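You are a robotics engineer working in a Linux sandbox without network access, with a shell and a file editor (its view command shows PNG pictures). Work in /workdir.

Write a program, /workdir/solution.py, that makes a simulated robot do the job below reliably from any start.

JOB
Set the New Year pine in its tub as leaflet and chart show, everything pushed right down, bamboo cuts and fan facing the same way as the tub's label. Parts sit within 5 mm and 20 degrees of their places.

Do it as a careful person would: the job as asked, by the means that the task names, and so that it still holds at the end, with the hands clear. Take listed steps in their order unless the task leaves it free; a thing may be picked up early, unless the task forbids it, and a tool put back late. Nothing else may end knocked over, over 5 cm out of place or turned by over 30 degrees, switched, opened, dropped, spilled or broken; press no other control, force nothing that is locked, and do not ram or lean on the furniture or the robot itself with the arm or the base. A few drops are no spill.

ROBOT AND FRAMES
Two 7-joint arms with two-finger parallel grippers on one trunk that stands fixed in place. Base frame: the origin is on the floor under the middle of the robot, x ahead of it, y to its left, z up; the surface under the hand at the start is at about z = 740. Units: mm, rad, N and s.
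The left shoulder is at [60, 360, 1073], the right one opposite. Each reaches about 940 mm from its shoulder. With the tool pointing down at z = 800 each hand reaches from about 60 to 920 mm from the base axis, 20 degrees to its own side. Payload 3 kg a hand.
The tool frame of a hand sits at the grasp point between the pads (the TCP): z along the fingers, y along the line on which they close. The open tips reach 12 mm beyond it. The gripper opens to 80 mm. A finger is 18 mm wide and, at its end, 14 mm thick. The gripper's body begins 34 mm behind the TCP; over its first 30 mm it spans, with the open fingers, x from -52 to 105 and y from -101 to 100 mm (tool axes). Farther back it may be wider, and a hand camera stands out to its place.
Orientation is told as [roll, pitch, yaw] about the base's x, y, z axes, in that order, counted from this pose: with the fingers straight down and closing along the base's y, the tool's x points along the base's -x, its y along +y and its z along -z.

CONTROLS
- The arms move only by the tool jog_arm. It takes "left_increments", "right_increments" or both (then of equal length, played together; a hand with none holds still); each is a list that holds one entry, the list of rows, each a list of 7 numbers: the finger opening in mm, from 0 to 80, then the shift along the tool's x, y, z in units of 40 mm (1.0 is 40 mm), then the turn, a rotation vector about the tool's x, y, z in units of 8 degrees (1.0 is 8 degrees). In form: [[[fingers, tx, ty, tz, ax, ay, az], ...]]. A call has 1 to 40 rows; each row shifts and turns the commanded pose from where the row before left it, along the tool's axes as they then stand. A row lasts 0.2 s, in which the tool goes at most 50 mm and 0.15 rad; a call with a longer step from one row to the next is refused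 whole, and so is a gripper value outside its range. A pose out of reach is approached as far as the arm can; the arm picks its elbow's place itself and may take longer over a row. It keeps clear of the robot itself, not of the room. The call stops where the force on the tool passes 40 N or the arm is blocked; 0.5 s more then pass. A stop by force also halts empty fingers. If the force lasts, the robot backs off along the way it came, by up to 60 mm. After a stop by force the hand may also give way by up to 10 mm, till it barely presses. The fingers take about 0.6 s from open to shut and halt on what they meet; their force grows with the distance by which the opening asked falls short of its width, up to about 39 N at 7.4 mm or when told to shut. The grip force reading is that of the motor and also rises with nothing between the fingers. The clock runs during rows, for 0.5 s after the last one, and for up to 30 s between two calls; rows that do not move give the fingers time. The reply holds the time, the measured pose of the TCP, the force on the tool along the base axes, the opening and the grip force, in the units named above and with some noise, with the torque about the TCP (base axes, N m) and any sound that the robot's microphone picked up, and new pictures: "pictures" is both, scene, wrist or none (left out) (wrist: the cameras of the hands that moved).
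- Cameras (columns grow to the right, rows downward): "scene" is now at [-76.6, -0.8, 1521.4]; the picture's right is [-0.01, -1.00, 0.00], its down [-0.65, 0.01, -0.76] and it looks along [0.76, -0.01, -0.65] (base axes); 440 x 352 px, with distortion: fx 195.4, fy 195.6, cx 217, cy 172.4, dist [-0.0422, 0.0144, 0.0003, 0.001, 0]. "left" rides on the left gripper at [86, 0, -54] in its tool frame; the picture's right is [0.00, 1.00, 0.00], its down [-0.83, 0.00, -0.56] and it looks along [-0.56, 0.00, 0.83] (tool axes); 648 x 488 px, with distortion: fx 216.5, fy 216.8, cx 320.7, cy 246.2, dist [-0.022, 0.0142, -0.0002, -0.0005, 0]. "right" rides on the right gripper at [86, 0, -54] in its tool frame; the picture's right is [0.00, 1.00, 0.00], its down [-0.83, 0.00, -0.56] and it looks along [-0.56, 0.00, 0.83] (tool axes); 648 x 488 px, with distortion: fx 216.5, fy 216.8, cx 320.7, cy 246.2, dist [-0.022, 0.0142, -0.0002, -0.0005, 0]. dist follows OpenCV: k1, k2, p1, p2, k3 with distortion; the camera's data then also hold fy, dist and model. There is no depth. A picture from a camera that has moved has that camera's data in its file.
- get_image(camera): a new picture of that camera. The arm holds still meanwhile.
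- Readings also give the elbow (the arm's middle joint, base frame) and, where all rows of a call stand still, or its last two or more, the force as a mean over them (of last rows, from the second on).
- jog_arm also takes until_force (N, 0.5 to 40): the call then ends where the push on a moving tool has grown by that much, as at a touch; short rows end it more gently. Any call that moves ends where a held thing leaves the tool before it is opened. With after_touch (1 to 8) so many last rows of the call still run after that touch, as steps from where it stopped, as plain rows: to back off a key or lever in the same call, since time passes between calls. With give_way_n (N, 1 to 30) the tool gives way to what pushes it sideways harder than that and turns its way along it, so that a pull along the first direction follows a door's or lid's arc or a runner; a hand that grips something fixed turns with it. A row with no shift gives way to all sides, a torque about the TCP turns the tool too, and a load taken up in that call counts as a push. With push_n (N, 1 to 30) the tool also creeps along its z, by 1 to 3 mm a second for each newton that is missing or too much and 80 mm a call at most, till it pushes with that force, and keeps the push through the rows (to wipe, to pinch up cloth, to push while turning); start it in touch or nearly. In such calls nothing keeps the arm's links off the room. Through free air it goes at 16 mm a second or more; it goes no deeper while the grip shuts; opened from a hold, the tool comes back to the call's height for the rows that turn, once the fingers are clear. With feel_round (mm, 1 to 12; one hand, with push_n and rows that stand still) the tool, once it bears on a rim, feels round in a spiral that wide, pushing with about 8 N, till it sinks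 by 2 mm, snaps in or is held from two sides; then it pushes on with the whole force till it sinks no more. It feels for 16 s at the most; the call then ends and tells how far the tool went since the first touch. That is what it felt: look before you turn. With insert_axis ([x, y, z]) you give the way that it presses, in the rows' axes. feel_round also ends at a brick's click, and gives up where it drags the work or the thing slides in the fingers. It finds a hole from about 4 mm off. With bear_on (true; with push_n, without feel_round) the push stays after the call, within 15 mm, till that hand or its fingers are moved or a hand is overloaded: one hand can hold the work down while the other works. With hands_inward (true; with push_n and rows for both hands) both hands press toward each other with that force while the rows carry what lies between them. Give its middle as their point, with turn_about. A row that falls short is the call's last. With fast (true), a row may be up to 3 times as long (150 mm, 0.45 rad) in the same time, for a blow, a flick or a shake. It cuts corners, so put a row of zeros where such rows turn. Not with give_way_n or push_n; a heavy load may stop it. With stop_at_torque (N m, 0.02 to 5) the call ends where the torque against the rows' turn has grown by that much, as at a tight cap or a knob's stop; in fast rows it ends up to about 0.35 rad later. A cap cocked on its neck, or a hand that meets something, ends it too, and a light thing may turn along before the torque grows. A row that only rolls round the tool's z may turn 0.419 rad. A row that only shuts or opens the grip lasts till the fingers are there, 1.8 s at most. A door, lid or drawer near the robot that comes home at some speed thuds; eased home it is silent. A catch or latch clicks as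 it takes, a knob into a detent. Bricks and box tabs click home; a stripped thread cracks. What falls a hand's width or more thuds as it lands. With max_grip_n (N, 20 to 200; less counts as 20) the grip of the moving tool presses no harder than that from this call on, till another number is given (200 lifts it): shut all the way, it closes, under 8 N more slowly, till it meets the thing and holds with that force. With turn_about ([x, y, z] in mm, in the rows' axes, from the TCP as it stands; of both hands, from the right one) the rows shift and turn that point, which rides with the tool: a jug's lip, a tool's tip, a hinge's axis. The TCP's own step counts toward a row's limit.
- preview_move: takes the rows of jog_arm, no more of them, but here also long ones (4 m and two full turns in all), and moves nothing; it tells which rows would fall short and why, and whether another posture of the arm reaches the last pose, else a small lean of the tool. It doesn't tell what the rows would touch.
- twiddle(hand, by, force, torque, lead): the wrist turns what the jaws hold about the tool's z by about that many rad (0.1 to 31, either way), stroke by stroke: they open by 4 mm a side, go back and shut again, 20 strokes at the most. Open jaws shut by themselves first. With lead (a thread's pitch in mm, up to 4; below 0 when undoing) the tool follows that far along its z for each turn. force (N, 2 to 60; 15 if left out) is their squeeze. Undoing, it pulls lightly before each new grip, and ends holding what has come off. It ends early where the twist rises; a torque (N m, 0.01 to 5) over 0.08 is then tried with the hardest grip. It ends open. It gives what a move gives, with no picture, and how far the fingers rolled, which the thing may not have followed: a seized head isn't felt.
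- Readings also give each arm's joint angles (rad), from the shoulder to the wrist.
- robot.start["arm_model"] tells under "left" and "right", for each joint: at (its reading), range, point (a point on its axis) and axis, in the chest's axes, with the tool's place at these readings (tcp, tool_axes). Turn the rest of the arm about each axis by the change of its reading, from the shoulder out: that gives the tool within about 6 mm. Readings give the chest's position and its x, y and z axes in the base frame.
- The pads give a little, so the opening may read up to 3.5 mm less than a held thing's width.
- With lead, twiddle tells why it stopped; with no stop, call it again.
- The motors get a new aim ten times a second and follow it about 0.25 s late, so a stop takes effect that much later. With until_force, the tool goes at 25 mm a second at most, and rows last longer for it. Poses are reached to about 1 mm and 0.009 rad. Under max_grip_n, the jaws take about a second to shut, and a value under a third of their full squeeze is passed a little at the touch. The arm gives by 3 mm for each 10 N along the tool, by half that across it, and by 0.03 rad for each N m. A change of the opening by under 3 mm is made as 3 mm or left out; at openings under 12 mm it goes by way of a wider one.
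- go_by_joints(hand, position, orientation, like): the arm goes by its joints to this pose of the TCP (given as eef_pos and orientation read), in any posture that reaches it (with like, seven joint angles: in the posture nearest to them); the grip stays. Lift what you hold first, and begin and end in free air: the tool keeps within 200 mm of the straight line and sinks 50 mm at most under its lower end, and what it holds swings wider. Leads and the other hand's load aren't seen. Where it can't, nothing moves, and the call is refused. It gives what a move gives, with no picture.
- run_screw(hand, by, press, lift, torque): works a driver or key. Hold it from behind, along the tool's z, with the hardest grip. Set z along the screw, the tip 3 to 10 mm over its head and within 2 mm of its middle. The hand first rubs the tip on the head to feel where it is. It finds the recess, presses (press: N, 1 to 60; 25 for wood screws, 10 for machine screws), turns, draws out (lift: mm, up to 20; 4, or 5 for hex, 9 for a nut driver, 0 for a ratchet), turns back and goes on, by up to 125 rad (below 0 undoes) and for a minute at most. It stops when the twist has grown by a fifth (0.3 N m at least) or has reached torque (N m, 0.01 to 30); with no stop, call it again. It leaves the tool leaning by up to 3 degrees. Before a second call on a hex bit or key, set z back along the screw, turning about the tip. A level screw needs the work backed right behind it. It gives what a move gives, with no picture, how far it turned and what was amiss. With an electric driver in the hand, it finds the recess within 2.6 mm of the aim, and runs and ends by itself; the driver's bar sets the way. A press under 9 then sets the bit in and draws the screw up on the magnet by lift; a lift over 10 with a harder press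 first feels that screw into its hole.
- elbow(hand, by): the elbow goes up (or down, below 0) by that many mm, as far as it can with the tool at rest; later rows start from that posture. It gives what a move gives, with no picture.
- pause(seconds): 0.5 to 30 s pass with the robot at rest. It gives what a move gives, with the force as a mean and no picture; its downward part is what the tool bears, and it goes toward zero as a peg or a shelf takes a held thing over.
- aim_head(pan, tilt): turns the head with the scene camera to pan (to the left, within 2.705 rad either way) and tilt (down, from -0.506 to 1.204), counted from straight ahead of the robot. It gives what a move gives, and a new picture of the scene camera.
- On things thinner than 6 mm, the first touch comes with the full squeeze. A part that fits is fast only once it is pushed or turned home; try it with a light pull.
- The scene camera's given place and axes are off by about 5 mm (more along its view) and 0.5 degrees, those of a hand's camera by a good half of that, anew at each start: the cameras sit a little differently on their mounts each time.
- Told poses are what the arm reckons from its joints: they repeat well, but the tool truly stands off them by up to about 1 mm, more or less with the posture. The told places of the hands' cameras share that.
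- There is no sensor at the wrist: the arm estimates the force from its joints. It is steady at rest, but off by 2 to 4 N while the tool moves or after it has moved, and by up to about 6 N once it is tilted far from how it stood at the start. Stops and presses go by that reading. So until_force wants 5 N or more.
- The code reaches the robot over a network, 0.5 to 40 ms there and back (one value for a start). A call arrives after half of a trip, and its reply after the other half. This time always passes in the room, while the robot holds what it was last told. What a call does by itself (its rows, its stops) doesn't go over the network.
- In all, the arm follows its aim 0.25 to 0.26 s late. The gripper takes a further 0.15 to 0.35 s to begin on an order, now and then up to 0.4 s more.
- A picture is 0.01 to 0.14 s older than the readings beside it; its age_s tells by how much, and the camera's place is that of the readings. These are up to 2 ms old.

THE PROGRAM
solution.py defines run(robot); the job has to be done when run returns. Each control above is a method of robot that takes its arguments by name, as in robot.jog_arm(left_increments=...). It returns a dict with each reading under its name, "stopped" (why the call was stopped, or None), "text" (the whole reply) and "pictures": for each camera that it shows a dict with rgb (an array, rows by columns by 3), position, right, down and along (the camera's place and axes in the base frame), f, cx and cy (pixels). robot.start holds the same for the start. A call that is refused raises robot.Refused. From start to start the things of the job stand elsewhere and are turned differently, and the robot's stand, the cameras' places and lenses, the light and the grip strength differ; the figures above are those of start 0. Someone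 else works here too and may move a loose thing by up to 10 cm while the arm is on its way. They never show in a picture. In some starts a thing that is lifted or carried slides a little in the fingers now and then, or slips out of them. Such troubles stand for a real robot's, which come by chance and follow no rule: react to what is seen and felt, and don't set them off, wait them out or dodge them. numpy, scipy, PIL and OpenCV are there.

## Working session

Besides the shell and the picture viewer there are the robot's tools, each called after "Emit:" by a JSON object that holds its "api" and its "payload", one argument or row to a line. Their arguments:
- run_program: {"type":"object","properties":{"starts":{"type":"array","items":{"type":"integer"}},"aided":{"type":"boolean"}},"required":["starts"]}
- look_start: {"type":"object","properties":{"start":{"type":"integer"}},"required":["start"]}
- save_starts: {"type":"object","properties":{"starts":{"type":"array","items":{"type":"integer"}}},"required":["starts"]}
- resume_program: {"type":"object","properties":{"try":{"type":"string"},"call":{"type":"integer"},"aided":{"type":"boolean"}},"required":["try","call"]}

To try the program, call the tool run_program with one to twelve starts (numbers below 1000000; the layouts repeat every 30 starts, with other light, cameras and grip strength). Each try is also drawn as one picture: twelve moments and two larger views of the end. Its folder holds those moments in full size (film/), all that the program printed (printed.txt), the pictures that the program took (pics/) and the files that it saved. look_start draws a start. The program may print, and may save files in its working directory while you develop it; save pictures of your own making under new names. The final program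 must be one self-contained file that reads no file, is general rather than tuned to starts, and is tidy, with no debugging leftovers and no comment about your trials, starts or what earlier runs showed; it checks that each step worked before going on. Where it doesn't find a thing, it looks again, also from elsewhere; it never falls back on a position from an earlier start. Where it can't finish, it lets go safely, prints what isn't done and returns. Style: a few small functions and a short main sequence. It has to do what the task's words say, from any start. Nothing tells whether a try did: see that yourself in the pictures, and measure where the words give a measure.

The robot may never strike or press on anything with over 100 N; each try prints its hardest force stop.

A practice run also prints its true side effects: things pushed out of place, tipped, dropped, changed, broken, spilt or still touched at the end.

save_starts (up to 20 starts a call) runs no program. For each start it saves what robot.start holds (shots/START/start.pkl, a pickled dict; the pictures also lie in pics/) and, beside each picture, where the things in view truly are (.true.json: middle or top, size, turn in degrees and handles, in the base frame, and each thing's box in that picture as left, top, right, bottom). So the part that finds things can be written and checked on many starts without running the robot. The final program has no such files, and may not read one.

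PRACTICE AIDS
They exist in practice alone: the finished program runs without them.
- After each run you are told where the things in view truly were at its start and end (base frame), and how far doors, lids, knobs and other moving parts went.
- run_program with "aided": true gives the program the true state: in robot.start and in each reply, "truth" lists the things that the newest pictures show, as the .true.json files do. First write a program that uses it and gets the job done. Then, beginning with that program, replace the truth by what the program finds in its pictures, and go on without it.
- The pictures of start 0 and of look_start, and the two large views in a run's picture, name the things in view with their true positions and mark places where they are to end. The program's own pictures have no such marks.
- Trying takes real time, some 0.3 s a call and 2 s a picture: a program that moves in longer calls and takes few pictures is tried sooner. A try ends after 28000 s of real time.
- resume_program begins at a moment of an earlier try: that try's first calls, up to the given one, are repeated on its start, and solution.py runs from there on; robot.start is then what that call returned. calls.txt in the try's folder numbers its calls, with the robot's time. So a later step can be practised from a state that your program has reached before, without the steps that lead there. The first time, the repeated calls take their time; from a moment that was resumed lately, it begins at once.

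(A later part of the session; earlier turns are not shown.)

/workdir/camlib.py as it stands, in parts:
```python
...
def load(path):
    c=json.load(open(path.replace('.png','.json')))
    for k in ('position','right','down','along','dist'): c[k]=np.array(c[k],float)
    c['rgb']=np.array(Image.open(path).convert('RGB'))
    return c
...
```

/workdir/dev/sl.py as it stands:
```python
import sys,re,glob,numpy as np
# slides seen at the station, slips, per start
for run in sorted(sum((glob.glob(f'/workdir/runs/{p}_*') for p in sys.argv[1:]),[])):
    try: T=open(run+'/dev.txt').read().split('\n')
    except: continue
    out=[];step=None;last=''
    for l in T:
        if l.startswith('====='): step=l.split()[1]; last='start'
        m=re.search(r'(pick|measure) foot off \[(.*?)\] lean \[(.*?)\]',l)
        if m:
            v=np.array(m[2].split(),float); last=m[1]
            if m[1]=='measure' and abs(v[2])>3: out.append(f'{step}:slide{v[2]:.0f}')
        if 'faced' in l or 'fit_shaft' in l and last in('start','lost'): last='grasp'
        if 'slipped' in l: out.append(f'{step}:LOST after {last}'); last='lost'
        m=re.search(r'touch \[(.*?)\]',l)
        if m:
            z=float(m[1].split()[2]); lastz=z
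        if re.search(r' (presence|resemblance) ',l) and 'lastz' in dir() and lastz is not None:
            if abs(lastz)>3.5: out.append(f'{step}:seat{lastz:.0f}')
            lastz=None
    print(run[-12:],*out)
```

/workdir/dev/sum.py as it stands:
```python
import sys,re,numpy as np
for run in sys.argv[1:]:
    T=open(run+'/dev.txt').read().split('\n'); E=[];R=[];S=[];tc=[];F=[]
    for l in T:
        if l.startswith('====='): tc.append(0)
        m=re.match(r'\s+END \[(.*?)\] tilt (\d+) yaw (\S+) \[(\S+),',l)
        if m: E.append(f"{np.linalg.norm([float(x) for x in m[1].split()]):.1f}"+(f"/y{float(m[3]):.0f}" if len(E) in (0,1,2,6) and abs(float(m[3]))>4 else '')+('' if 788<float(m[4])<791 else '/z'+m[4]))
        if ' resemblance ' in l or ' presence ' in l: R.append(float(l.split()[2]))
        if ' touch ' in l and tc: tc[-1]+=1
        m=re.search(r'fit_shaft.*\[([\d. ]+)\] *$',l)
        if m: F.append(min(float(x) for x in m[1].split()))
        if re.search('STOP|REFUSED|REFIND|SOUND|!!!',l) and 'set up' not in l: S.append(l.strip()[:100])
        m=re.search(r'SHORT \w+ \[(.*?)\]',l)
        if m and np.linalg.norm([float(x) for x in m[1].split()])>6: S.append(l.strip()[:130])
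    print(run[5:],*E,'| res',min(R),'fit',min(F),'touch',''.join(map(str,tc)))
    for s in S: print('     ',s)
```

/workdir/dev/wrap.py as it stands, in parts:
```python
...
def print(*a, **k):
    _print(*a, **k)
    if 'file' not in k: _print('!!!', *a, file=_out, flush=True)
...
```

Emit:
{"api": "run_program", "payload": {
  "starts": [137,138,139,150,151,152,153,154,155,156,157,158],
  "aided": true
}}

```text
start 137: the program ran to its end; ended at 732 s after 492 calls; force stops 0; side effects: none; picture: runs/032_start137/film.png
truly, at the start (base frame, mm): straw tub middle [766.0, -25.0, 790.0], turned -63.0 degrees; tall bamboo middle [770.0, 360.0, 898.0], turned -90.0 degrees; medium bamboo middle [770.0, 200.0, 873.0], turned -90.0 degrees; short bamboo middle [770.0, 280.0, 850.0], turned -90.0 degrees; pine sprig middle [772.0, -198.0, 851.0], turned -90.0 degrees; pine sprig middle [770.0, -358.0, 851.0], turned -90.0 degrees; gold fan middle [629.0, 220.0, 815.0], turned -90.0 degrees; plum blossom sprig middle [770.0, -280.0, 839.0], turned -90.0 degrees; red berry sprig middle [630.0, -220.0, 829.0], turned -90.0 degrees; purple rosette middle [630.0, -320.0, 796.0], turned -90.0 degrees
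truly, at the end (base frame, mm): straw tub middle [766.0, -25.0, 790.0], turned -63.0 degrees; tall bamboo middle [807.0, -3.0, 940.0], turned -64.0 degrees; medium bamboo middle [768.0, -2.0, 915.0], turned -59.0 degrees; short bamboo middle [785.0, -36.0, 892.0], turned -62.0 degrees; pine sprig middle [811.0, -67.0, 892.0], turned -53.0 degrees; pine sprig middle [758.0, 37.0, 892.0], turned -72.0 degrees; gold fan middle [753.0, -31.0, 857.0], turned -63.0 degrees; plum blossom sprig middle [770.0, -280.0, 839.0], turned -90.0 degrees; red berry sprig middle [683.0, -178.0, 759.0], turned 2.0 degrees; purple rosette middle [717.0, -50.0, 838.0], turned -73.0 degrees
The red berry sprig needs another try: it slipped out of the fingers.
The red berry sprig needs another try: it was not found.
The red berry sprig needs another try: it was not found.
The red berry sprig needs another try: it was not found.
The red berry sprig needs another try: it was not found.
The red berry sprig needs another try: it was not found.
Stopped: no try with the red berry sprig worked. Not planted: red berry sprig, plum blossom sprig.

start 138: the program ran to its end; ended at 756 s after 497 calls; force stops 0; side effects: none; picture: runs/032_start138/film.png
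truly, at the start (base frame, mm): straw tub middle [725.0, 38.0, 790.0], turned -94.0 degrees; tall bamboo middle [770.0, 360.0, 898.0], turned -90.0 degrees; medium bamboo middle [770.0, 200.0, 873.0], turned -90.0 degrees; short bamboo middle [770.0, 280.0, 850.0], turned -90.0 degrees; pine sprig middle [772.0, -199.0, 851.0], turned -90.0 degrees; pine sprig middle [770.0, -358.0, 851.0], turned -90.0 degrees; gold fan middle [629.0, 220.0, 815.0], turned -90.0 degrees; plum blossom sprig middle [770.0, -280.0, 839.0], turned -90.0 degrees; red berry sprig middle [630.0, -220.0, 829.0], turned -90.0 degrees; purple rosette middle [630.0, -320.0, 796.0], turned -90.0 degrees
truly, at the end (base frame, mm): straw tub middle [725.0, 38.0, 790.0], turned -94.0 degrees; tall bamboo middle [771.0, 35.0, 940.0], turned -96.0 degrees; medium bamboo middle [739.0, 56.0, 915.0], turned -95.0 degrees; short bamboo middle [737.0, 19.0, 892.0], turned -93.0 degrees; pine sprig middle [742.0, -24.0, 892.0], turned -84.0 degrees; pine sprig middle [751.0, 93.0, 893.0], turned -91.0 degrees; gold fan middle [711.0, 38.0, 857.0], turned -94.0 degrees; plum blossom sprig middle [701.0, 91.0, 882.0], turned -96.0 degrees; red berry sprig middle [694.0, -13.0, 871.0], turned -87.0 degrees; purple rosette middle [669.0, 40.0, 838.0], turned -105.0 degrees
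The pine sprig needs another try: it slipped out of the fingers.
The pine sprig needs another try: it slid in the fingers.
The New Year pine is set up.

start 139: the program ran to its end; ended at 704 s after 466 calls; force stops 0; side effects: none; picture: runs/032_start139/film.png
truly, at the start (base frame, mm): straw tub middle [721.0, 15.0, 790.0], turned -116.0 degrees; tall bamboo middle [770.0, 360.0, 898.0], turned -90.0 degrees; medium bamboo middle [770.0, 200.0, 873.0], turned -90.0 degrees; short bamboo middle [770.0, 280.0, 850.0], turned -90.0 degrees; pine sprig middle [772.0, -199.0, 851.0], turned -90.0 degrees; pine sprig middle [770.0, -358.0, 851.0], turned -90.0 degrees; gold fan middle [629.0, 220.0, 815.0], turned -90.0 degrees; plum blossom sprig middle [770.0, -280.0, 839.0], turned -90.0 degrees; red berry sprig middle [630.0, -220.0, 829.0], turned -90.0 degrees; purple rosette middle [630.0, -320.0, 796.0], turned -90.0 degrees
truly, at the end (base frame, mm): straw tub middle [721.0, 15.0, 790.0], turned -116.0 degrees; tall bamboo middle [762.0, -5.0, 940.0], turned -119.0 degrees; medium bamboo middle [739.0, 27.0, 915.0], turned -117.0 degrees; short bamboo middle [722.0, -7.0, 892.0], turned -117.0 degrees; pine sprig middle [712.0, -48.0, 892.0], turned -107.0 degrees; pine sprig middle [764.0, 59.0, 892.0], turned -123.0 degrees; gold fan middle [708.0, 22.0, 857.0], turned -116.0 degrees; plum blossom sprig middle [718.0, 73.0, 881.0], turned -109.0 degrees; red berry sprig middle [673.0, -21.0, 871.0], turned -107.0 degrees; purple rosette middle [670.0, 39.0, 838.0], turned -124.0 degrees
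The short bamboo needs another try: it slid in the fingers.
The New Year pine is set up.

start 150: the program ran to its end; ended at 676 s after 438 calls; force stops 0; side effects: none; picture: runs/032_start150/film.png
truly, at the start (base frame, mm): straw tub middle [756.0, -9.0, 790.0], turned -69.0 degrees; tall bamboo middle [770.0, 360.0, 898.0], turned -90.0 degrees; medium bamboo middle [770.0, 200.0, 873.0], turned -90.0 degrees; short bamboo middle [770.0, 280.0, 850.0], turned -90.0 degrees; pine sprig middle [772.0, -199.0, 851.0], turned -90.0 degrees; pine sprig middle [770.0, -358.0, 851.0], turned -90.0 degrees; gold fan middle [629.0, 220.0, 815.0], turned -90.0 degrees; plum blossom sprig middle [770.0, -280.0, 839.0], turned -90.0 degrees; red berry sprig middle [630.0, -220.0, 829.0], turned -90.0 degrees; purple rosette middle [630.0, -320.0, 796.0], turned -90.0 degrees
truly, at the end (base frame, mm): straw tub middle [756.0, -9.0, 790.0], turned -69.0 degrees; tall bamboo middle [799.0, 8.0, 940.0], turned -71.0 degrees; medium bamboo middle [761.0, 13.0, 915.0], turned -69.0 degrees; short bamboo middle [774.0, -22.0, 892.0], turned -66.0 degrees; pine sprig middle [796.0, -57.0, 892.0], turned -59.0 degrees; pine sprig middle [751.0, 53.0, 893.0], turned -78.0 degrees; gold fan middle [742.0, -14.0, 857.0], turned -69.0 degrees; plum blossom sprig middle [712.0, 27.0, 882.0], turned -66.0 degrees; red berry sprig middle [749.0, -68.0, 871.0], turned -61.0 degrees; purple rosette middle [704.0, -31.0, 838.0], turned -78.0 degrees
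The New Year pine is set up.

start 151: the program ran to its end; ended at 677 s after 443 calls; force stops 0; side effects: none; picture: runs/032_start151/film.png
truly, at the start (base frame, mm): straw tub middle [700.0, 25.0, 790.0], turned -89.0 degrees; tall bamboo middle [770.0, 360.0, 898.0], turned -90.0 degrees; medium bamboo middle [770.0, 200.0, 873.0], turned -90.0 degrees; short bamboo middle [770.0, 280.0, 850.0], turned -90.0 degrees; pine sprig middle [772.0, -199.0, 851.0], turned -90.0 degrees; pine sprig middle [770.0, -358.0, 851.0], turned -90.0 degrees; gold fan middle [629.0, 220.0, 815.0], turned -90.0 degrees; plum blossom sprig middle [770.0, -280.0, 839.0], turned -90.0 degrees; red berry sprig middle [630.0, -220.0, 829.0], turned -90.0 degrees; purple rosette middle [630.0, -320.0, 796.0], turned -90.0 degrees
truly, at the end (base frame, mm): straw tub middle [700.0, 25.0, 790.0], turned -89.0 degrees; tall bamboo middle [747.0, 26.0, 940.0], turned -90.0 degrees; medium bamboo middle [712.0, 44.0, 915.0], turned -91.0 degrees; short bamboo middle [712.0, 7.0, 892.0], turned -91.0 degrees; pine sprig middle [722.0, -34.0, 892.0], turned -80.0 degrees; pine sprig middle [718.0, 84.0, 893.0], turned -95.0 degrees; gold fan middle [685.0, 25.0, 857.0], turned -90.0 degrees; plum blossom sprig middle [672.0, 78.0, 882.0], turned -83.0 degrees; red berry sprig middle [673.0, -29.0, 872.0], turned -81.0 degrees; purple rosette middle [644.0, 25.0, 838.0], turned -99.0 degrees
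The New Year pine is set up.

start 152: the program ran to its end; ended at 692 s after 437 calls; force stops 0; side effects: none; picture: runs/032_start152/film.png
truly, at the start (base frame, mm): straw tub middle [755.0, -22.0, 790.0], turned -121.0 degrees; tall bamboo middle [770.0, 360.0, 898.0], turned -90.0 degrees; medium bamboo middle [770.0, 200.0, 873.0], turned -90.0 degrees; short bamboo middle [770.0, 280.0, 850.0], turned -90.0 degrees; pine sprig middle [772.0, -199.0, 851.0], turned -90.0 degrees; pine sprig middle [770.0, -358.0, 851.0], turned -90.0 degrees; gold fan middle [629.0, 220.0, 815.0], turned -90.0 degrees; plum blossom sprig middle [770.0, -280.0, 839.0], turned -90.0 degrees; red berry sprig middle [630.0, -220.0, 829.0], turned -90.0 degrees; purple rosette middle [630.0, -320.0, 796.0], turned -90.0 degrees
truly, at the end (base frame, mm): straw tub middle [755.0, -22.0, 790.0], turned -121.0 degrees; tall bamboo middle [795.0, -45.0, 940.0], turned -122.0 degrees; medium bamboo middle [775.0, -12.0, 915.0], turned -120.0 degrees; short bamboo middle [757.0, -45.0, 892.0], turned -120.0 degrees; pine sprig middle [743.0, -83.0, 892.0], turned -111.0 degrees; pine sprig middle [802.0, 22.0, 893.0], turned -127.0 degrees; gold fan middle [741.0, -13.0, 857.0], turned -121.0 degrees; plum blossom sprig middle [758.0, 36.0, 881.0], turned -114.0 degrees; red berry sprig middle [704.0, -53.0, 871.0], turned -113.0 degrees; purple rosette middle [706.0, 6.0, 838.0], turned -130.0 degrees
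The New Year pine is set up.

start 153: the program ran to its end; ended at 688 s after 437 calls; force stops 0; side effects: none; picture: runs/032_start153/film.png
truly, at the start (base frame, mm): straw tub middle [739.0, -30.0, 790.0], turned -79.0 degrees; tall bamboo middle [770.0, 360.0, 898.0], turned -90.0 degrees; medium bamboo middle [770.0, 200.0, 873.0], turned -90.0 degrees; short bamboo middle [770.0, 280.0, 850.0], turned -90.0 degrees; pine sprig middle [772.0, -199.0, 851.0], turned -90.0 degrees; pine sprig middle [770.0, -358.0, 851.0], turned -90.0 degrees; gold fan middle [629.0, 220.0, 815.0], turned -90.0 degrees; plum blossom sprig middle [770.0, -280.0, 839.0], turned -90.0 degrees; red berry sprig middle [630.0, -220.0, 829.0], turned -90.0 degrees; purple rosette middle [630.0, -320.0, 796.0], turned -90.0 degrees
truly, at the end (base frame, mm): straw tub middle [739.0, -30.0, 790.0], turned -79.0 degrees; tall bamboo middle [783.0, -21.0, 940.0], turned -80.0 degrees; medium bamboo middle [747.0, -10.0, 915.0], turned -80.0 degrees; short bamboo middle [754.0, -46.0, 892.0], turned -81.0 degrees; pine sprig middle [769.0, -84.0, 892.0], turned -69.0 degrees; pine sprig middle [750.0, 34.0, 893.0], turned -85.0 degrees; gold fan middle [722.0, -33.0, 857.0], turned -80.0 degrees; plum blossom sprig middle [702.0, 16.0, 881.0], turned -72.0 degrees; red berry sprig middle [721.0, -87.0, 871.0], turned -71.0 degrees; purple rosette middle [683.0, -40.0, 838.0], turned -89.0 degrees
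The New Year pine is set up.

start 154: the program ran to its end; ended at 735 s after 491 calls; force stops 0; side effects: none; picture: runs/032_start154/film.png
truly, at the start (base frame, mm): straw tub middle [757.0, 31.0, 790.0], turned -80.0 degrees; tall bamboo middle [770.0, 360.0, 898.0], turned -90.0 degrees; medium bamboo middle [770.0, 200.0, 873.0], turned -90.0 degrees; short bamboo middle [770.0, 280.0, 850.0], turned -90.0 degrees; pine sprig middle [772.0, -199.0, 851.0], turned -90.0 degrees; pine sprig middle [770.0, -358.0, 851.0], turned -90.0 degrees; gold fan middle [629.0, 220.0, 815.0], turned -90.0 degrees; plum blossom sprig middle [770.0, -280.0, 839.0], turned -90.0 degrees; red berry sprig middle [630.0, -220.0, 829.0], turned -90.0 degrees; purple rosette middle [630.0, -320.0, 796.0], turned -90.0 degrees
truly, at the end (base frame, mm): straw tub middle [757.0, 31.0, 790.0], turned -80.0 degrees; tall bamboo middle [802.0, 40.0, 940.0], turned -80.0 degrees; medium bamboo middle [765.0, 52.0, 915.0], turned -81.0 degrees; short bamboo middle [772.0, 16.0, 892.0], turned -77.0 degrees; pine sprig middle [789.0, -20.0, 893.0], turned -80.0 degrees; pine sprig middle [766.0, 93.0, 892.0], turned -74.0 degrees; gold fan middle [740.0, 29.0, 857.0], turned -80.0 degrees; plum blossom sprig middle [719.0, 78.0, 881.0], turned -73.0 degrees; red berry sprig middle [739.0, -25.0, 871.0], turned -72.0 degrees; purple rosette middle [701.0, 21.0, 838.0], turned -89.0 degrees
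The pine sprig needs another try: it slipped out of the fingers.
The pine sprig needs another try: it slipped out of the fingers.
The New Year pine is set up.

start 155: the program ran to its end; ended at 696 s after 445 calls; force stops 0; side effects: none; picture: runs/032_start155/film.png
truly, at the start (base frame, mm): straw tub middle [701.0, 27.0, 790.0], turned -56.0 degrees; tall bamboo middle [770.0, 360.0, 898.0], turned -90.0 degrees; medium bamboo middle [770.0, 200.0, 873.0], turned -90.0 degrees; short bamboo middle [770.0, 280.0, 850.0], turned -90.0 degrees; pine sprig middle [772.0, -199.0, 851.0], turned -90.0 degrees; pine sprig middle [770.0, -358.0, 851.0], turned -90.0 degrees; gold fan middle [629.0, 220.0, 815.0], turned -90.0 degrees; plum blossom sprig middle [770.0, -280.0, 839.0], turned -90.0 degrees; red berry sprig middle [630.0, -220.0, 829.0], turned -90.0 degrees; purple rosette middle [630.0, -320.0, 796.0], turned -90.0 degrees
truly, at the end (base frame, mm): straw tub middle [701.0, 27.0, 790.0], turned -56.0 degrees; tall bamboo middle [738.0, 52.0, 940.0], turned -57.0 degrees; medium bamboo middle [701.0, 49.0, 915.0], turned -55.0 degrees; short bamboo middle [721.0, 19.0, 892.0], turned -54.0 degrees; pine sprig middle [750.0, -12.0, 892.0], turned -46.0 degrees; pine sprig middle [685.0, 87.0, 892.0], turned -62.0 degrees; gold fan middle [689.0, 18.0, 857.0], turned -56.0 degrees; plum blossom sprig middle [647.0, 54.0, 882.0], turned -54.0 degrees; red berry sprig middle [707.0, -32.0, 871.0], turned -48.0 degrees; purple rosette middle [654.0, -5.0, 838.0], turned -64.0 degrees
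The New Year pine is set up.

start 156: the program ran to its end; ended at 673 s after 437 calls; force stops 0; side effects: none; picture: runs/032_start156/film.png
truly, at the start (base frame, mm): straw tub middle [724.0, -18.0, 790.0], turned -59.0 degrees; tall bamboo middle [770.0, 360.0, 898.0], turned -90.0 degrees; medium bamboo middle [770.0, 200.0, 873.0], turned -90.0 degrees; short bamboo middle [770.0, 280.0, 850.0], turned -90.0 degrees; pine sprig middle [772.0, -199.0, 851.0], turned -90.0 degrees; pine sprig middle [770.0, -358.0, 851.0], turned -90.0 degrees; gold fan middle [629.0, 220.0, 815.0], turned -90.0 degrees; plum blossom sprig middle [770.0, -280.0, 839.0], turned -90.0 degrees; red berry sprig middle [630.0, -220.0, 829.0], turned -90.0 degrees; purple rosette middle [630.0, -320.0, 796.0], turned -90.0 degrees
truly, at the end (base frame, mm): straw tub middle [724.0, -18.0, 790.0], turned -59.0 degrees; tall bamboo middle [763.0, 7.0, 940.0], turned -61.0 degrees; medium bamboo middle [725.0, 5.0, 915.0], turned -57.0 degrees; short bamboo middle [743.0, -27.0, 892.0], turned -60.0 degrees; pine sprig middle [773.0, -60.0, 893.0], turned -50.0 degrees; pine sprig middle [709.0, 44.0, 893.0], turned -67.0 degrees; gold fan middle [709.0, -25.0, 857.0], turned -60.0 degrees; plum blossom sprig middle [673.0, 14.0, 881.0], turned -53.0 degrees; red berry sprig middle [726.0, -76.0, 871.0], turned -51.0 degrees; purple rosette middle [677.0, -47.0, 838.0], turned -69.0 degrees
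The New Year pine is set up.

start 157: the program ran to its end; ended at 495 s after 348 calls; force stops 0; side effects: none; picture: runs/032_start157/film.png
truly, at the start (base frame, mm): straw tub middle [695.0, -21.0, 790.0], turned -98.0 degrees; tall bamboo middle [770.0, 360.0, 898.0], turned -90.0 degrees; medium bamboo middle [770.0, 200.0, 873.0], turned -90.0 degrees; short bamboo middle [770.0, 280.0, 850.0], turned -90.0 degrees; pine sprig middle [772.0, -199.0, 851.0], turned -90.0 degrees; pine sprig middle [770.0, -358.0, 851.0], turned -90.0 degrees; gold fan middle [629.0, 220.0, 815.0], turned -90.0 degrees; plum blossom sprig middle [770.0, -280.0, 839.0], turned -90.0 degrees; red berry sprig middle [630.0, -220.0, 829.0], turned -90.0 degrees; purple rosette middle [630.0, -320.0, 796.0], turned -90.0 degrees
truly, at the end (base frame, mm): straw tub middle [707.0, -16.0, 790.0], turned -90.0 degrees; tall bamboo middle [752.0, -17.0, 940.0], turned -89.0 degrees; medium bamboo middle [718.0, 2.0, 915.0], turned -79.0 degrees; short bamboo middle [718.0, -34.0, 892.0], turned -88.0 degrees; pine sprig middle [777.0, -100.0, 759.0], turned -34.0 degrees; pine sprig middle [730.0, -72.0, 892.0], turned -75.0 degrees; gold fan middle [629.0, 220.0, 815.0], turned -90.0 degrees; plum blossom sprig middle [770.0, -280.0, 839.0], turned -90.0 degrees; red berry sprig middle [630.0, -220.0, 829.0], turned -90.0 degrees; purple rosette middle [630.0, -320.0, 796.0], turned -90.0 degrees
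The pine sprig needs another try: it slipped out of the fingers.
The pine sprig needs another try: it was not found.
The pine sprig needs another try: it was not found.
The pine sprig needs another try: it is not where it was seen.
The pine sprig needs another try: it is not where it was seen.
The pine sprig needs another try: it is not where it was seen.
The pine sprig needs another try: it is not where it was seen.
Stopped: no try with the pine sprig worked. Not planted: pine sprig, gold fan, purple rosette, red berry sprig, plum blossom sprig.

start 158: the program ran to its end; ended at 701 s after 438 calls; force stops 0; side effects: none; picture: runs/032_start158/film.png
truly, at the start (base frame, mm): straw tub middle [736.0, -19.0, 790.0], turned -123.0 degrees; tall bamboo middle [770.0, 360.0, 898.0], turned -90.0 degrees; medium bamboo middle [770.0, 200.0, 873.0], turned -90.0 degrees; short bamboo middle [770.0, 280.0, 850.0], turned -90.0 degrees; pine sprig middle [772.0, -199.0, 851.0], turned -90.0 degrees; pine sprig middle [770.0, -358.0, 851.0], turned -90.0 degrees; gold fan middle [629.0, 220.0, 815.0], turned -90.0 degrees; plum blossom sprig middle [770.0, -280.0, 839.0], turned -90.0 degrees; red berry sprig middle [630.0, -220.0, 829.0], turned -90.0 degrees; purple rosette middle [630.0, -320.0, 796.0], turned -90.0 degrees
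truly, at the end (base frame, mm): straw tub middle [736.0, -19.0, 790.0], turned -123.0 degrees; tall bamboo middle [775.0, -43.0, 940.0], turned -125.0 degrees; medium bamboo middle [756.0, -9.0, 915.0], turned -123.0 degrees; short bamboo middle [736.0, -40.0, 892.0], turned -125.0 degrees; pine sprig middle [720.0, -79.0, 892.0], turned -112.0 degrees; pine sprig middle [785.0, 17.0, 893.0], turned -111.0 degrees; gold fan middle [722.0, -9.0, 857.0], turned -123.0 degrees; plum blossom sprig middle [740.0, 40.0, 881.0], turned -116.0 degrees; red berry sprig middle [686.0, -48.0, 872.0], turned -114.0 degrees; purple rosette middle [688.0, 11.0, 838.0], turned -132.0 degrees
The New Year pine is set up.
```

```bash
cd /workdir; python dev/sum.py runs/032_* | cut -c1-170 | grep -v "not found"; python dev/sl.py 032; grep -n -A22 "===== 8" runs/032_start137/dev.txt | cut -c1-170
```

```text
032_start137 1.1 0.5 1.1 1.6 2.0 1.1 1.8 1.1 | res 0.04 fit 0.34 touch 113111110
      391 STOP stopped in row 3 (right hand): the held thing left the tool; the commanded pose is now the 
      391 SOUND heard: thud
      !!! The red berry sprig needs another try: it slipped out of the fingers.
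      !!! Stopped: no try with the red berry sprig worked. Not planted: red berry sprig, plum blossom spri
032_start138 0.2 1.4 0.8 2.3 0.5 3.2 2.3 2.0 1.3 1.0 | res 0.41 fit 0.36 touch 1111113111
      !!! The pine sprig needs another try: it slipped out of the fingers.
      !!! The pine sprig needs another try: it slid in the fingers.
      291 refind_tub REFIND
032_start139 0.4 1.8 1.1 1.7 1.6 0.6 1.4 0.9 1.6 1.3 | res 0.42 fit 0.37 touch 1111112121
      !!! The short bamboo needs another try: it slid in the fingers.
032_start150 0.5 0.5 0.6 0.5 0.6 2.6 1.2 2.0 2.2 2.7 | res 0.31 fit 0.35 touch 1211111111
032_start151 1.0 0.7 0.4 1.1 1.1 1.1 1.0 1.1 1.6 1.8 | res 0.4 fit 0.35 touch 3111111111
032_start152 0.9 1.6 0.4 1.3 1.0 3.8 0.8 1.4 1.0 1.1 | res 0.44 fit 0.34 touch 1111111111
032_start153 1.2 0.6 0.5 1.0 1.3 3.5 1.3 1.3 0.9 0.7 | res 0.46 fit 0.39 touch 1111111111
032_start154 1.1 1.2 0.9 4.2 1.2 0.8 1.5 1.0 0.7 1.6 | res 0.43 fit 0.39 touch 1131111111
      176 STOP stopped in row 3 (right hand): the held thing left the tool; the commanded pose is now the 
      !!! The pine sprig needs another try: it slipped out of the fingers.
      241 STOP stopped in row 3 (right hand): the held thing left the tool; the commanded pose is now the 
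      !!! The pine sprig needs another try: it slipped out of the fingers.
032_start155 1.3 0.9 0.4 1.5 1.7 0.7 1.3 1.0 0.6 1.8 | res 0.43 fit 0.34 touch 3211112111
032_start156 1.4 1.2 1.0 2.3 4.1 2.2 1.3 1.4 1.4 1.9 | res 0.33 fit 0.34 touch 1111111111
032_start157 0.7 0.6 0.6 2.7 | res 0.2 fit 0.07 touch 11110
      172 STOP stopped in row 10 (right hand): the held thing left the tool; the commanded pose is now th 
      172 SOUND heard: thud
      !!! The pine sprig needs another try: it slipped out of the fingers.
      173 SOUND heard: thud
      !!! The pine sprig needs another try: it is not where it was seen.
      !!! The pine sprig needs another try: it is not where it was seen.
      !!! The pine sprig needs another try: it is not where it was seen.
      !!! The pine sprig needs another try: it is not where it was seen.
      !!! Stopped: no try with the pine sprig worked. Not planted: pine sprig, gold fan, purple rosette, r
032_start158 1.1 1.2 1.0 0.9 1.2 2.6 1.4 1.2 2.0 1.0 | res 0.45 fit 0.34 touch 1111211111
032_start137 6:slide-9 8:LOST after measure
032_start138 4:LOST after grasp 6:seat4
032_start139 6:seat4 7:slide-5
032_start150
032_start151
032_start152
032_start153
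032_start154 3:LOST after grasp 4:LOST after grasp
032_start155 6:seat5 8:slide-4
032_start156
032_start157 3:LOST after pick
032_start158 3:slide-3 4:slide-13 4:seat5
173:===== 8 red berry sprig right 572.1
174-    367 resemblance 0.55 
175-    367 spot_part [ 630.   -220.    748.19] 
176-    373 fit_shaft foot [ 630.87 -219.68  748.19] lean [-0.16 -0.02] yaw -0.0 | mid-true [0.64 0.29 0.69] tilt 0 yaw 0.0 [1. 1.] 
177-    379 pull_out slide 0 
178-    379 pick foot off [ 1.18 -0.85  0.76] lean [-0.19  0.37] gap 33.2 
179-    385 fit_shaft foot [ 544.11 -150.86  770.3 ] lean [2.27 0.23] yaw -15.9 | mid-true [ 0.34  0.47 -0.26] tilt 2 yaw -16.0 [1. 1.] 
180-    385 fit_shaft foot [ 544.18 -150.87  770.1 ] lean [2.2  0.24] yaw -15.9 | mid-true [ 0.31  0.47 -0.46] tilt 2 yaw -16.0 [1. 1.] 
181-    385 fit_shaft foot [ 544.23 -150.88  769.81] lean [2.15 0.25] yaw -15.9 | mid-true [ 0.29  0.48 -0.75] tilt 2 yaw -16.0 [1. 1.] 
182-    386 measure foot off [-0.32 -1.1   0.65] lean [0.29 0.42] gap 33.2 
183-    388 presence 0.49 
184-    390 fit_tub [-0.58  0.12  0.19  0.28] [0.5] 2 holes 
185-    390 fit_tub [-0.62  0.06  0.19  0.28] [1.] 1 holes 
186-    391 STOP stopped in row 3 (right hand): the held thing left the tool; the commanded pose is now the [0.3, -0.7, 1.3]
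187-    391 SOUND heard: thud
188-!!! The red berry sprig needs another try: it slipped out of the fingers.
189-    404 resemblance 0.04 
190-    404 spot_part [ 621.   -220.    748.19] 
191-!!! The red berry sprig needs another try: it was not found.
192-    418 resemblance 0.13 
193-    418 spot_part [ 612.   -205.    748.19] 
194-    424 resemblance 0.05 
195-    424 spot_part [ 621.   -223.    748.19] 
```

```bash
cd /workdir && grep -n -A75 "===== 4" runs/032_start157/dev.txt | cut -c1-170
```

```text
98:===== 4 pine sprig right 341.6
99-    226 resemblance 0.27 
100-    226 spot_part [ 669.   -115.    748.96] 
101-!!! The pine sprig needs another try: it was not found.
102-    240 resemblance 0.29 
103-    240 spot_part [ 657.   -112.    748.96] 
104-!!! The pine sprig needs another try: it was not found.
105-    254 resemblance 0.33 
106-    254 spot_part [768.   -88.   748.96] 
107-    260 resemblance 0.30 
108-    260 spot_part [ 660.   -112.    748.96] 
109-    265 SHORT right [ 1.07 -3.55  3.  ] [ 699.37  -34.82 1021.96] [-0.169, 0.485, 0.759, 1.829, -1.276, 0.674, 1.473]
110-    266 fit_shaft foot [768.42 -91.59 748.96] lean [-0.03  0.09] yaw 0.0 | mid-true [ 60.37 -20.44 -48.54] tilt 5 yaw 3.0 [0.07 0.07] 
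111-!!! The pine sprig needs another try: it is not where it was seen.
112-    268 SHORT right [-0.74  2.24 -3.27] [ 661.78  -35.1  1070.63] [-0.257, 0.332, 0.867, 1.934, -1.148, 0.681, 1.422]
113-    270 SHORT right [-2.66  1.44  0.76] [ 470. -330. 1120.] [0.04, -0.77, 0.037, 2.896, -0.23, 0.332, 0.36]
114-    279 resemblance 0.33 
115-    279 spot_part [768.   -88.   748.96] 
116-    285 resemblance 0.21 
117-    285 spot_part [ 633.   -223.    748.96] 
118-    291 fit_shaft foot [765.01 -98.73 748.96] lean [0.05 0.25] yaw -0.0 | mid-true [ 49.11 -22.28 -40.54] tilt 3 yaw 9.0 [0.19 0.2 ] 
119-!!! The pine sprig needs another try: it is not where it was seen.
120-    304 resemblance 0.32 
121-    304 spot_part [771.   -85.   748.96] 
122-    310 resemblance 0.23 
123-    310 spot_part [ 633.   -220.    748.96] 
124-    316 fit_shaft foot [756.59 -87.81 748.96] lean [-0.1  0.5] yaw 0.0 | mid-true [ 26.41 -14.91 -40.54] tilt 4 yaw 15.0 [0.25 0.19] 
125-!!! The pine sprig needs another try: it is not where it was seen.
126-    329 resemblance 0.35 
127-    329 spot_part [774.   -79.   748.96] 
128-    335 resemblance 0.20 
129-    335 spot_part [ 657.   -136.    748.96] 
130-    341 fit_shaft foot [775.28 -80.18 748.96] lean [-0.01  0.17] yaw 0.0 | mid-true [ 45.27  -7.88 -40.54] tilt 4 yaw 15.0 [0.22 0.15] 
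131-!!! The pine sprig needs another try: it is not where it was seen.
132-!!! Stopped: no try with the pine sprig worked. Not planted: pine sprig, gold fan, purple rosette, red berry sprig, plum blossom sprig.
```

```bash
cd /workdir && cat > dev/w.py <<'EOF'
import sys,pickle,numpy as np
np.set_printoptions(suppress=True,precision=1,linewidth=220)
run,side,a,b=sys.argv[1],sys.argv[2],int(sys.argv[3]),int(sys.argv[4]); names=sys.argv[5:]
LOG,EV=pickle.load(open('runs/'+run+'/log.pkl','rb'))
for e in LOG:
    if a<=e['n']<=b:
        T=[(t['name'][:6],t['centre'],t['tilt'],t['yaw']) for t in e['truth'] if any(n in t['name'] for n in names)]
        print(e['n'],e['call'][:7],e.get('clock'),e[side+'_eef_pos'],e[side+'_wrist_force'],e[side+'_finger_gap'],e[side+'_grasp_force'],(e.get('stopped') or '')[:20],T)
EOF
python dev/w.py 032_start157 right 169 174 pine; python dev/w.py 032_start157 right 259 271 tub; python dev/w.py 032_start154 right 173 177 pine;  python dev/w.py 032_start137 right 388 393 berry
```

```text
169 jog_arm 265.2 [771.5, -200.3, 930.2] [-2.3, -3.5, -1.4] 38.2 31.2  [('pine s', [772.0, -199.0, 851.0], 2, -90.0), ('pine s', [770.0, -358.0, 851.0], 1, -90.0)]
170 jog_arm 266.3 [771.2, -200.1, 972.5] [-0.9, -2.7, -1.7] 38.2 32.5  [('pine s', [772.0, -198.0, 893.0], 2, -90.0), ('pine s', [770.0, -358.0, 851.0], 1, -90.0)]
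259 jog_arm 386.7 [509.9, -203.1, 1167.0] [-1.2, -0.1, 1.7] 64.1 0.1  [('straw ', [695.0, -21.0, 790.0], 0, -98.0)]
173 jog_arm 257.1 [770.4, -200.8, 931.3] [-0.4, -1.7, 0.2] 63.9 0.1  [('pine s', [772.0, -199.0, 851.0], 2, -90.0), ('pine s', [770.0, -358.0, 851.0], 1, -90.0)]Traceback (most recent call last):
  File "/workdir/dev/w.py", line 8, in <module>
    print(e['n'],e['call'][:7],e.get('clock'),e[side+'_eef_pos'],e[side+'_wrist_force'],e[side+'_finger_gap'],e[side+'_grasp_force'],(e.get('stopped') or '')[:20],T)
                                              ~^^^^^^^^^^^^^^^^^
KeyError: 'right_eef_pos'
Traceback (most recent call last):
  File "/workdir/dev/w.py", line 8, in <module>
    print(e['n'],e['call'][:7],e.get('clock'),e[side+'_eef_pos'],e[side+'_wrist_force'],e[side+'_finger_gap'],e[side+'_grasp_force'],(e.get('stopped') or '')[:20],T)
                                              ~^^^^^^^^^^^^^^^^^
KeyError: 'right_eef_pos'
Traceback (most recent call last):
  File "/workdir/dev/w.py", line 8, in <module>
    print(e['n'],e['call'][:7],e.get('clock'),e[side+'_eef_pos'],e[side+'_wrist_force'],e[side+'_finger_gap'],e[side+'_grasp_force'],(e.get('stopped') or '')[:20],T)
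                                              ~^^^^^^^^^^^^^^^^^
KeyError: 'right_eef_pos'
Traceback (most recent call last):
  File "/workdir/dev/w.py", line 8, in <module>
    print(e['n'],e['call'][:7],e.get('clock'),e[side+'_eef_pos'],e[side+'_wrist_force'],e[side+'_finger_gap'],e[side+'_grasp_force'],(e.get('stopped') or '')[:20],T)
                                              ~^^^^^^^^^^^^^^^^^
KeyError: 'right_eef_pos'
```

```bash
cd /workdir && sed -i "s/print(e\['n'\].*/print(e['n'],e['call'][:7],e.get('clock'),*[e.get(side+k) for k in ('_eef_pos','_wrist_force','_finger_gap','_grasp_force')],(e.get('stopped') or '')[:20],T)/" dev/w.py
python dev/w.py 032_start157 right 171 175 pine; python dev/w.py 032_start157 right 261 270 tub; python dev/w.py 032_start154 right 175 177 pine;  python dev/w.py 032_start137 right 389 393 berry
```

```text
171 get_ima None None None None None  [('pine s', [772.0, -199.0, 893.0], 2, -90.0), ('pine s', [770.0, -358.0, 851.0], 1, -90.0)]
172 jog_arm 268.8 [633.5, -164.1, 1112.4] [-0.8, -1.7, -0.1] 0.0 25.2 stopped in row 10 (r [('pine s', [761.0, -111.0, 773.0], 87, 118.0), ('pine s', [770.0, -358.0, 851.0], 1, -90.0)]
173 jog_arm 270.1 [633.3, -163.9, 1112.5] [-1.6, -0.6, 0.5] 64.4 0.1  [('pine s', [777.0, -100.0, 760.0], 90, -33.0), ('pine s', [770.0, -358.0, 851.0], 1, -90.0)]
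174 jog_arm 271.5 [600.8, -171.2, 1161.5] [0.0, -1.8, -1.4] 64.4 0.0  [('pine s', [777.0, -100.0, 760.0], 90, -33.0), ('pine s', [770.0, -358.0, 851.0], 1, -90.0)]
175 jog_arm 273.2 [534.4, -187.5, 1193.8] [0.9, -1.1, -0.8] 64.4 0.1  [('pine s', [777.0, -100.0, 760.0], 90, -33.0), ('pine s', [770.0, -358.0, 851.0], 1, -90.0)]
261 jog_arm 388.0 [510.0, -203.1, 1167.0] [-1.2, -0.2, 1.7] 64.1 0.0  [('straw ', [695.0, -21.0, 790.0], 0, -98.0)]
262 jog_arm 389.7 [675.3, -78.9, 1060.2] [-2.5, 0.0, -1.2] 64.1 0.0  [('straw ', [695.0, -21.0, 790.0], 0, -98.0)]
263 jog_arm 391.7 [691.5, -127.5, 1021.1] [-1.0, 1.9, -1.2] 64.1 0.2  [('straw ', [695.0, -21.0, 790.0], 0, -98.0)]
264 get_ima None None None None None  [('straw ', [695.0, -21.0, 790.0], 0, -98.0)]
265 jog_arm 393.9 [700.1, -37.6, 1024.1] [-2.3, -7.2, 6.2] 63.0 0.0  [('straw ', [695.0, -19.0, 795.0], 3, -98.0)]
266 get_ima None None None None None  [('straw ', [695.0, -19.0, 795.0], 3, -98.0)]
267 jog_arm 394.9 [700.1, -37.6, 1024.0] [-2.4, -7.2, 6.3] 63.0 0.1  [('straw ', [695.0, -19.0, 795.0], 3, -97.0)]
268 jog_arm 396.2 [660.7, -32.1, 1066.5] [-1.3, -0.8, -0.8] 64.1 0.0  [('straw ', [698.0, -18.0, 790.0], 0, -96.0)]
269 jog_arm 397.1 [592.2, -28.5, 1099.7] [0.6, -0.3, -0.2] 64.1 0.2  [('straw ', [698.0, -18.0, 790.0], 0, -96.0)]
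270 jog_arm 399.5 [467.0, -327.8, 1119.9] [-1.3, 0.1, -1.3] 64.1 0.0  [('straw ', [698.0, -18.0, 790.0], 0, -96.0)]
175 jog_arm 259.1 [770.4, -200.8, 931.3] [-0.5, -1.9, 0.2] 38.1 34.8  [('pine s', [772.0, -199.0, 851.0], 2, -90.0), ('pine s', [770.0, -358.0, 851.0], 1, -90.0)]
176 jog_arm 260.4 [771.1, -200.6, 973.9] [-0.9, -1.0, -1.4] 28.2 0.1 stopped in row 3 (ri [('pine s', [775.0, -200.0, 850.0], 3, -100.0), ('pine s', [770.0, -358.0, 851.0], 1, -90.0)]
177 jog_arm 261.7 [771.2, -200.7, 973.6] [-1.0, -1.2, -1.5] 64.5 0.2  [('pine s', [775.0, -200.0, 850.0], 3, -100.0), ('pine s', [770.0, -358.0, 851.0], 1, -90.0)]
389 jog_arm 612.4 [757.0, -169.4, 1041.1] [1.4, 0.6, 1.7] 32.4 38.6  [('red be', [758.0, -167.0, 975.0], 1, -54.0)]
390 get_ima None None None None None  [('red be', [758.0, -167.0, 975.0], 1, -54.0)]
391 jog_arm 613.6 [761.2, -112.1, 1014.9] [0.3, -0.7, 1.3] 0.0 30.6 stopped in row 3 (ri [('red be', [696.0, -192.0, 768.0], 98, -68.0)]
392 jog_arm 614.9 [761.2, -112.0, 1014.8] [0.3, -0.4, 1.2] 58.0 0.1  [('red be', [680.0, -178.0, 759.0], 92, 1.0)]
393 jog_arm 616.3 [741.5, -137.7, 1065.7] [0.3, 1.0, -0.3] 58.0 0.2  [('red be', [683.0, -178.0, 759.0], 92, 2.0)]
```

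```bash
cd /workdir; cat show.py | head -20; cat dev/pic.py; ls runs/032_start137/pics | grep png | tail -42 | tr '\n' ' '; echo; ls runs/032_start157/pics | grep png | sed -n 52,75p | tr '\n' ' '; cat geo.py
```

```text
import sys
from PIL import Image
# show.py out scale cols files...
out=sys.argv[1]; sc=float(sys.argv[2]); cols=int(sys.argv[3]); fs=sys.argv[4:]
from PIL import ImageDraw
ims=[]
for f in fs:
    im=Image.open(f).convert('RGB')
    if 'left' in f or 'right' in f: im=im.rotate(180)
    im=im.resize((int(im.width*sc),int(im.height*sc)),Image.BICUBIC); ImageDraw.Draw(im).text((4,4),f[-30:],fill=(255,255,0)); ims.append(im)
w=max(i.width for i in ims);h=max(i.height for i in ims)
M=Image.new('RGB',(w*cols,h*((len(ims)+cols-1)//cols)))
for k,i in enumerate(ims): M.paste(i,((k%cols)*w,(k//cols)*h))
M.save(out)
import glob
def pics(run): return sorted(glob.glob(f"{run}/pics/*.png"),key=lambda f:int(f.split('/')[-1].split('_')[0]))[3:]
385_left.png 390_left.png 392_right.png 403_right.png 407_right.png 409_right.png 411_right.png 415_right.png 417_right.png 420_right.png 423_right.png 426_right.png 428_left.png 433_left.png 435_right.png 445_right.png 448_right.png 450_right.png 460_right.png 462_right.png 464_right.png 466_right.png 468_right.png 470_right.png 481_right.png 483_right.png 485_right.png 487_right.png 489_right.png 491_right.png 501_right.png 503_right.png 505_right.png 507_right.png 510_right.png 512_right.png 522_right.png 524_right.png 526_right.png 528_right.png 530_right.png 532_right.png 
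193_right.png 195_right.png 199_right.png 202_right.png 213_right.png 215_right.png 217_right.png 221_right.png 224_right.png 227_right.png 230_right.png 232_right.png 234_left.png 240_left.png 242_right.png 253_right.png 257_right.png 259_right.png 262_right.png 272_right.png 274_right.png 276_right.png 287_right.png 289_right.png from kin import *
def boxpts(lo,hi,s=4):
    ax=[np.linspace(a,b,max(2,int((b-a)/s)+1)) for a,b in zip(lo,hi)]
    G=np.stack(np.meshgrid(*ax,indexing='ij'),-1).reshape(-1,3)
    return G[((G==np.array(lo))|(G==np.array(hi))).any(1)]
def fingers(gap):
    P=[]
    for z in np.arange(12,-35,-2.):
        out=14 if z>-4 else min(26,14+(-4-z)*12/18); inn=0 if z>-5 else min(11,(-5-z)*0.3)
        w=9 if z>-5 else 10.5
        for x in (-w,-w/2,0,w/2,w):
            for y in np.linspace(inn,out,5):
                P+= [[x,gap/2+y,z],[x,-gap/2-y,z]]
    return np.array(P)
def body():
    B=boxpts([-1,-101,-115],[1,101,-34],1.0); B=B[np.random.RandomState(0).rand(len(B))<0]
    P=[]
    for b in (34,40,50,60,75,92,110,122):
        w=np.interp(b,[34,40,92,122],[17,20,31,22])
        for y in np.linspace(-102,102,35):
            ww=w if abs(y)<40 else np.interp(abs(y),[40,102],[w,min(w,20)])
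            for x in (np.linspace(-ww,ww,7) if b==34 or abs(y)>101 else (-ww,ww)): P.append([x,y,-b])
    P=[np.array(P),boxpts([-52,-13,-80],[-29,13,-44],6)]
    c=boxpts([-12,-14,-12],[12,14,12],8)@Ry(np.array(-0.59)).T+[92,0,-64]; P.append(c)
    P.append(np.linspace([25,0,-93],[82,0,-72],8))
    t=np.linspace(0,2*np.pi,24,endpoint=False)
    for b,r in ((107,45),(130,45),(160,45),(190,47),(220,48),(255,45)): P.append(np.c_[r*np.cos(t),r*np.sin(t),-b+0*t])
    for b in (115,150):
        for r in (60,88):
            for s in (-25,25): P.append([[-r*.707+s*.707,-r*.707-s*.707,-b]])
    return np.vstack(P)
BODY=body()
def cyl(P,x,y,r,z0,z1):
    a=np.hypot(P[...,0]-x,P[...,1]-y)-r; b=np.maximum(z0-P[...,2],P[...,2]-z1)
    return np.where((a>0)&(b>0),np.hypot(a,b),np.maximum(a,b))
def box(P,lo,hi):
    d=np.maximum(np.array(lo)-P,P-np.array(hi)); return np.linalg.norm(np.maximum(d,0),axis=-1)+np.minimum(d.max(-1),0)
LEN=dict(tall=300,medium=250,short=205,pineL=205,pineR=205,plum=183,berry=163,fan=134,rosette=97)
WID=dict(tall=30,medium=30,short=30,pineL=40,pineR=40,plum=35,berry=34,fan=12,rosette=48)
HOLE=dict(tall=(0,44.5),medium=(-19,10),short=(19,10),pineL=(-60,18),pineR=(60,18),plum=(-53,-30.5),berry=(53,-30.5),fan=(0,-18.5),rosette=(0,-59))
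HOME=dict(tall=(770,360),medium=(770,200),short=(770,280),pineL=(770,-200),pineR=(770,-360),plum=(770,-280),berry=(630,-220),fan=(630,220),rosette=(630,-320))
def part(P,n,x,y,z):
    "frame with +x = back"
    L=LEN[n]
    if n in('tall','medium','short'):
        return np.maximum(cyl(P,x,y,15,z,z+L),(P[...,2]-(z+L-26)-(P[...,0]-x)*52/30)*0.5)
    if n=='fan': return np.minimum(box(P,[x-2.5,y-6,z],[x+2.5,y+6,z+90]),np.maximum(box(P,[x-2.5,y-32,z+88],[x+2.5,y+32,z+134]),(np.abs(P[...,1]-y)-6-(P[...,2]-z-88))*.7))
    if n=='rosette': return np.minimum(cyl(P,x,y,6,z,z+80),cyl(P,x,y,24,z+72,z+97))
    return np.minimum(cyl(P,x,y,6,z,z+100),cyl(P,x,y,{'berry':18.5}.get(n,WID[n]/2),z+100,z+L))
def intub(P,names):
    d=cyl(P,0,0,88,740,842)
    for n in names: d=np.minimum(d,part(P,n,HOLE[n][1],-HOLE[n][0],790))
    return d
def handclear(n,names,h,yaw,dip,up=0,back=0,gap=None):
    R=tool(yaw,dip); f=np.array([np.cos(np.radians(yaw)),np.sin(np.radians(yaw)),0])
    p=np.array([HOLE[n][1],-HOLE[n][0],790+LEN[n]-h+up])-back*f
    F=fingers((gap or WID[n])+6)@R.T+p; B=BODY@R.T+p
    own=part(B,n,HOLE[n][1],-HOLE[n][0],790+up).min()
    return min(intub(np.vstack([F,B]),names).min(),own)
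def place(tub,u,v):
    a=np.radians(tub[2]); return np.array([tub[0]+v*np.cos(a)+u*np.sin(a),tub[1]+v*np.sin(a)-u*np.cos(a)])
def nsol(side,p,R):
    Q=allik(side,p,R,n=58,margin=0.08)
    Q=Q[(Q[:,3]>0.75)&(np.abs(Q[:,1])<1.45)&(np.abs(Q[:,0])<1.7)]
    return len(Q)
TUBS=[(x,y,a) for x in (690,775) for y in (-55,45) for a in (-36,-12,12,36)]
```

```bash
cd /workdir && python show.py /tmp/a.png 1 2 runs/032_start137/pics/448_right.png runs/032_start137/pics/464_right.png runs/032_start157/pics/217_right.png runs/032_start157/pics/253_right.png
```

```text
(no output)
```

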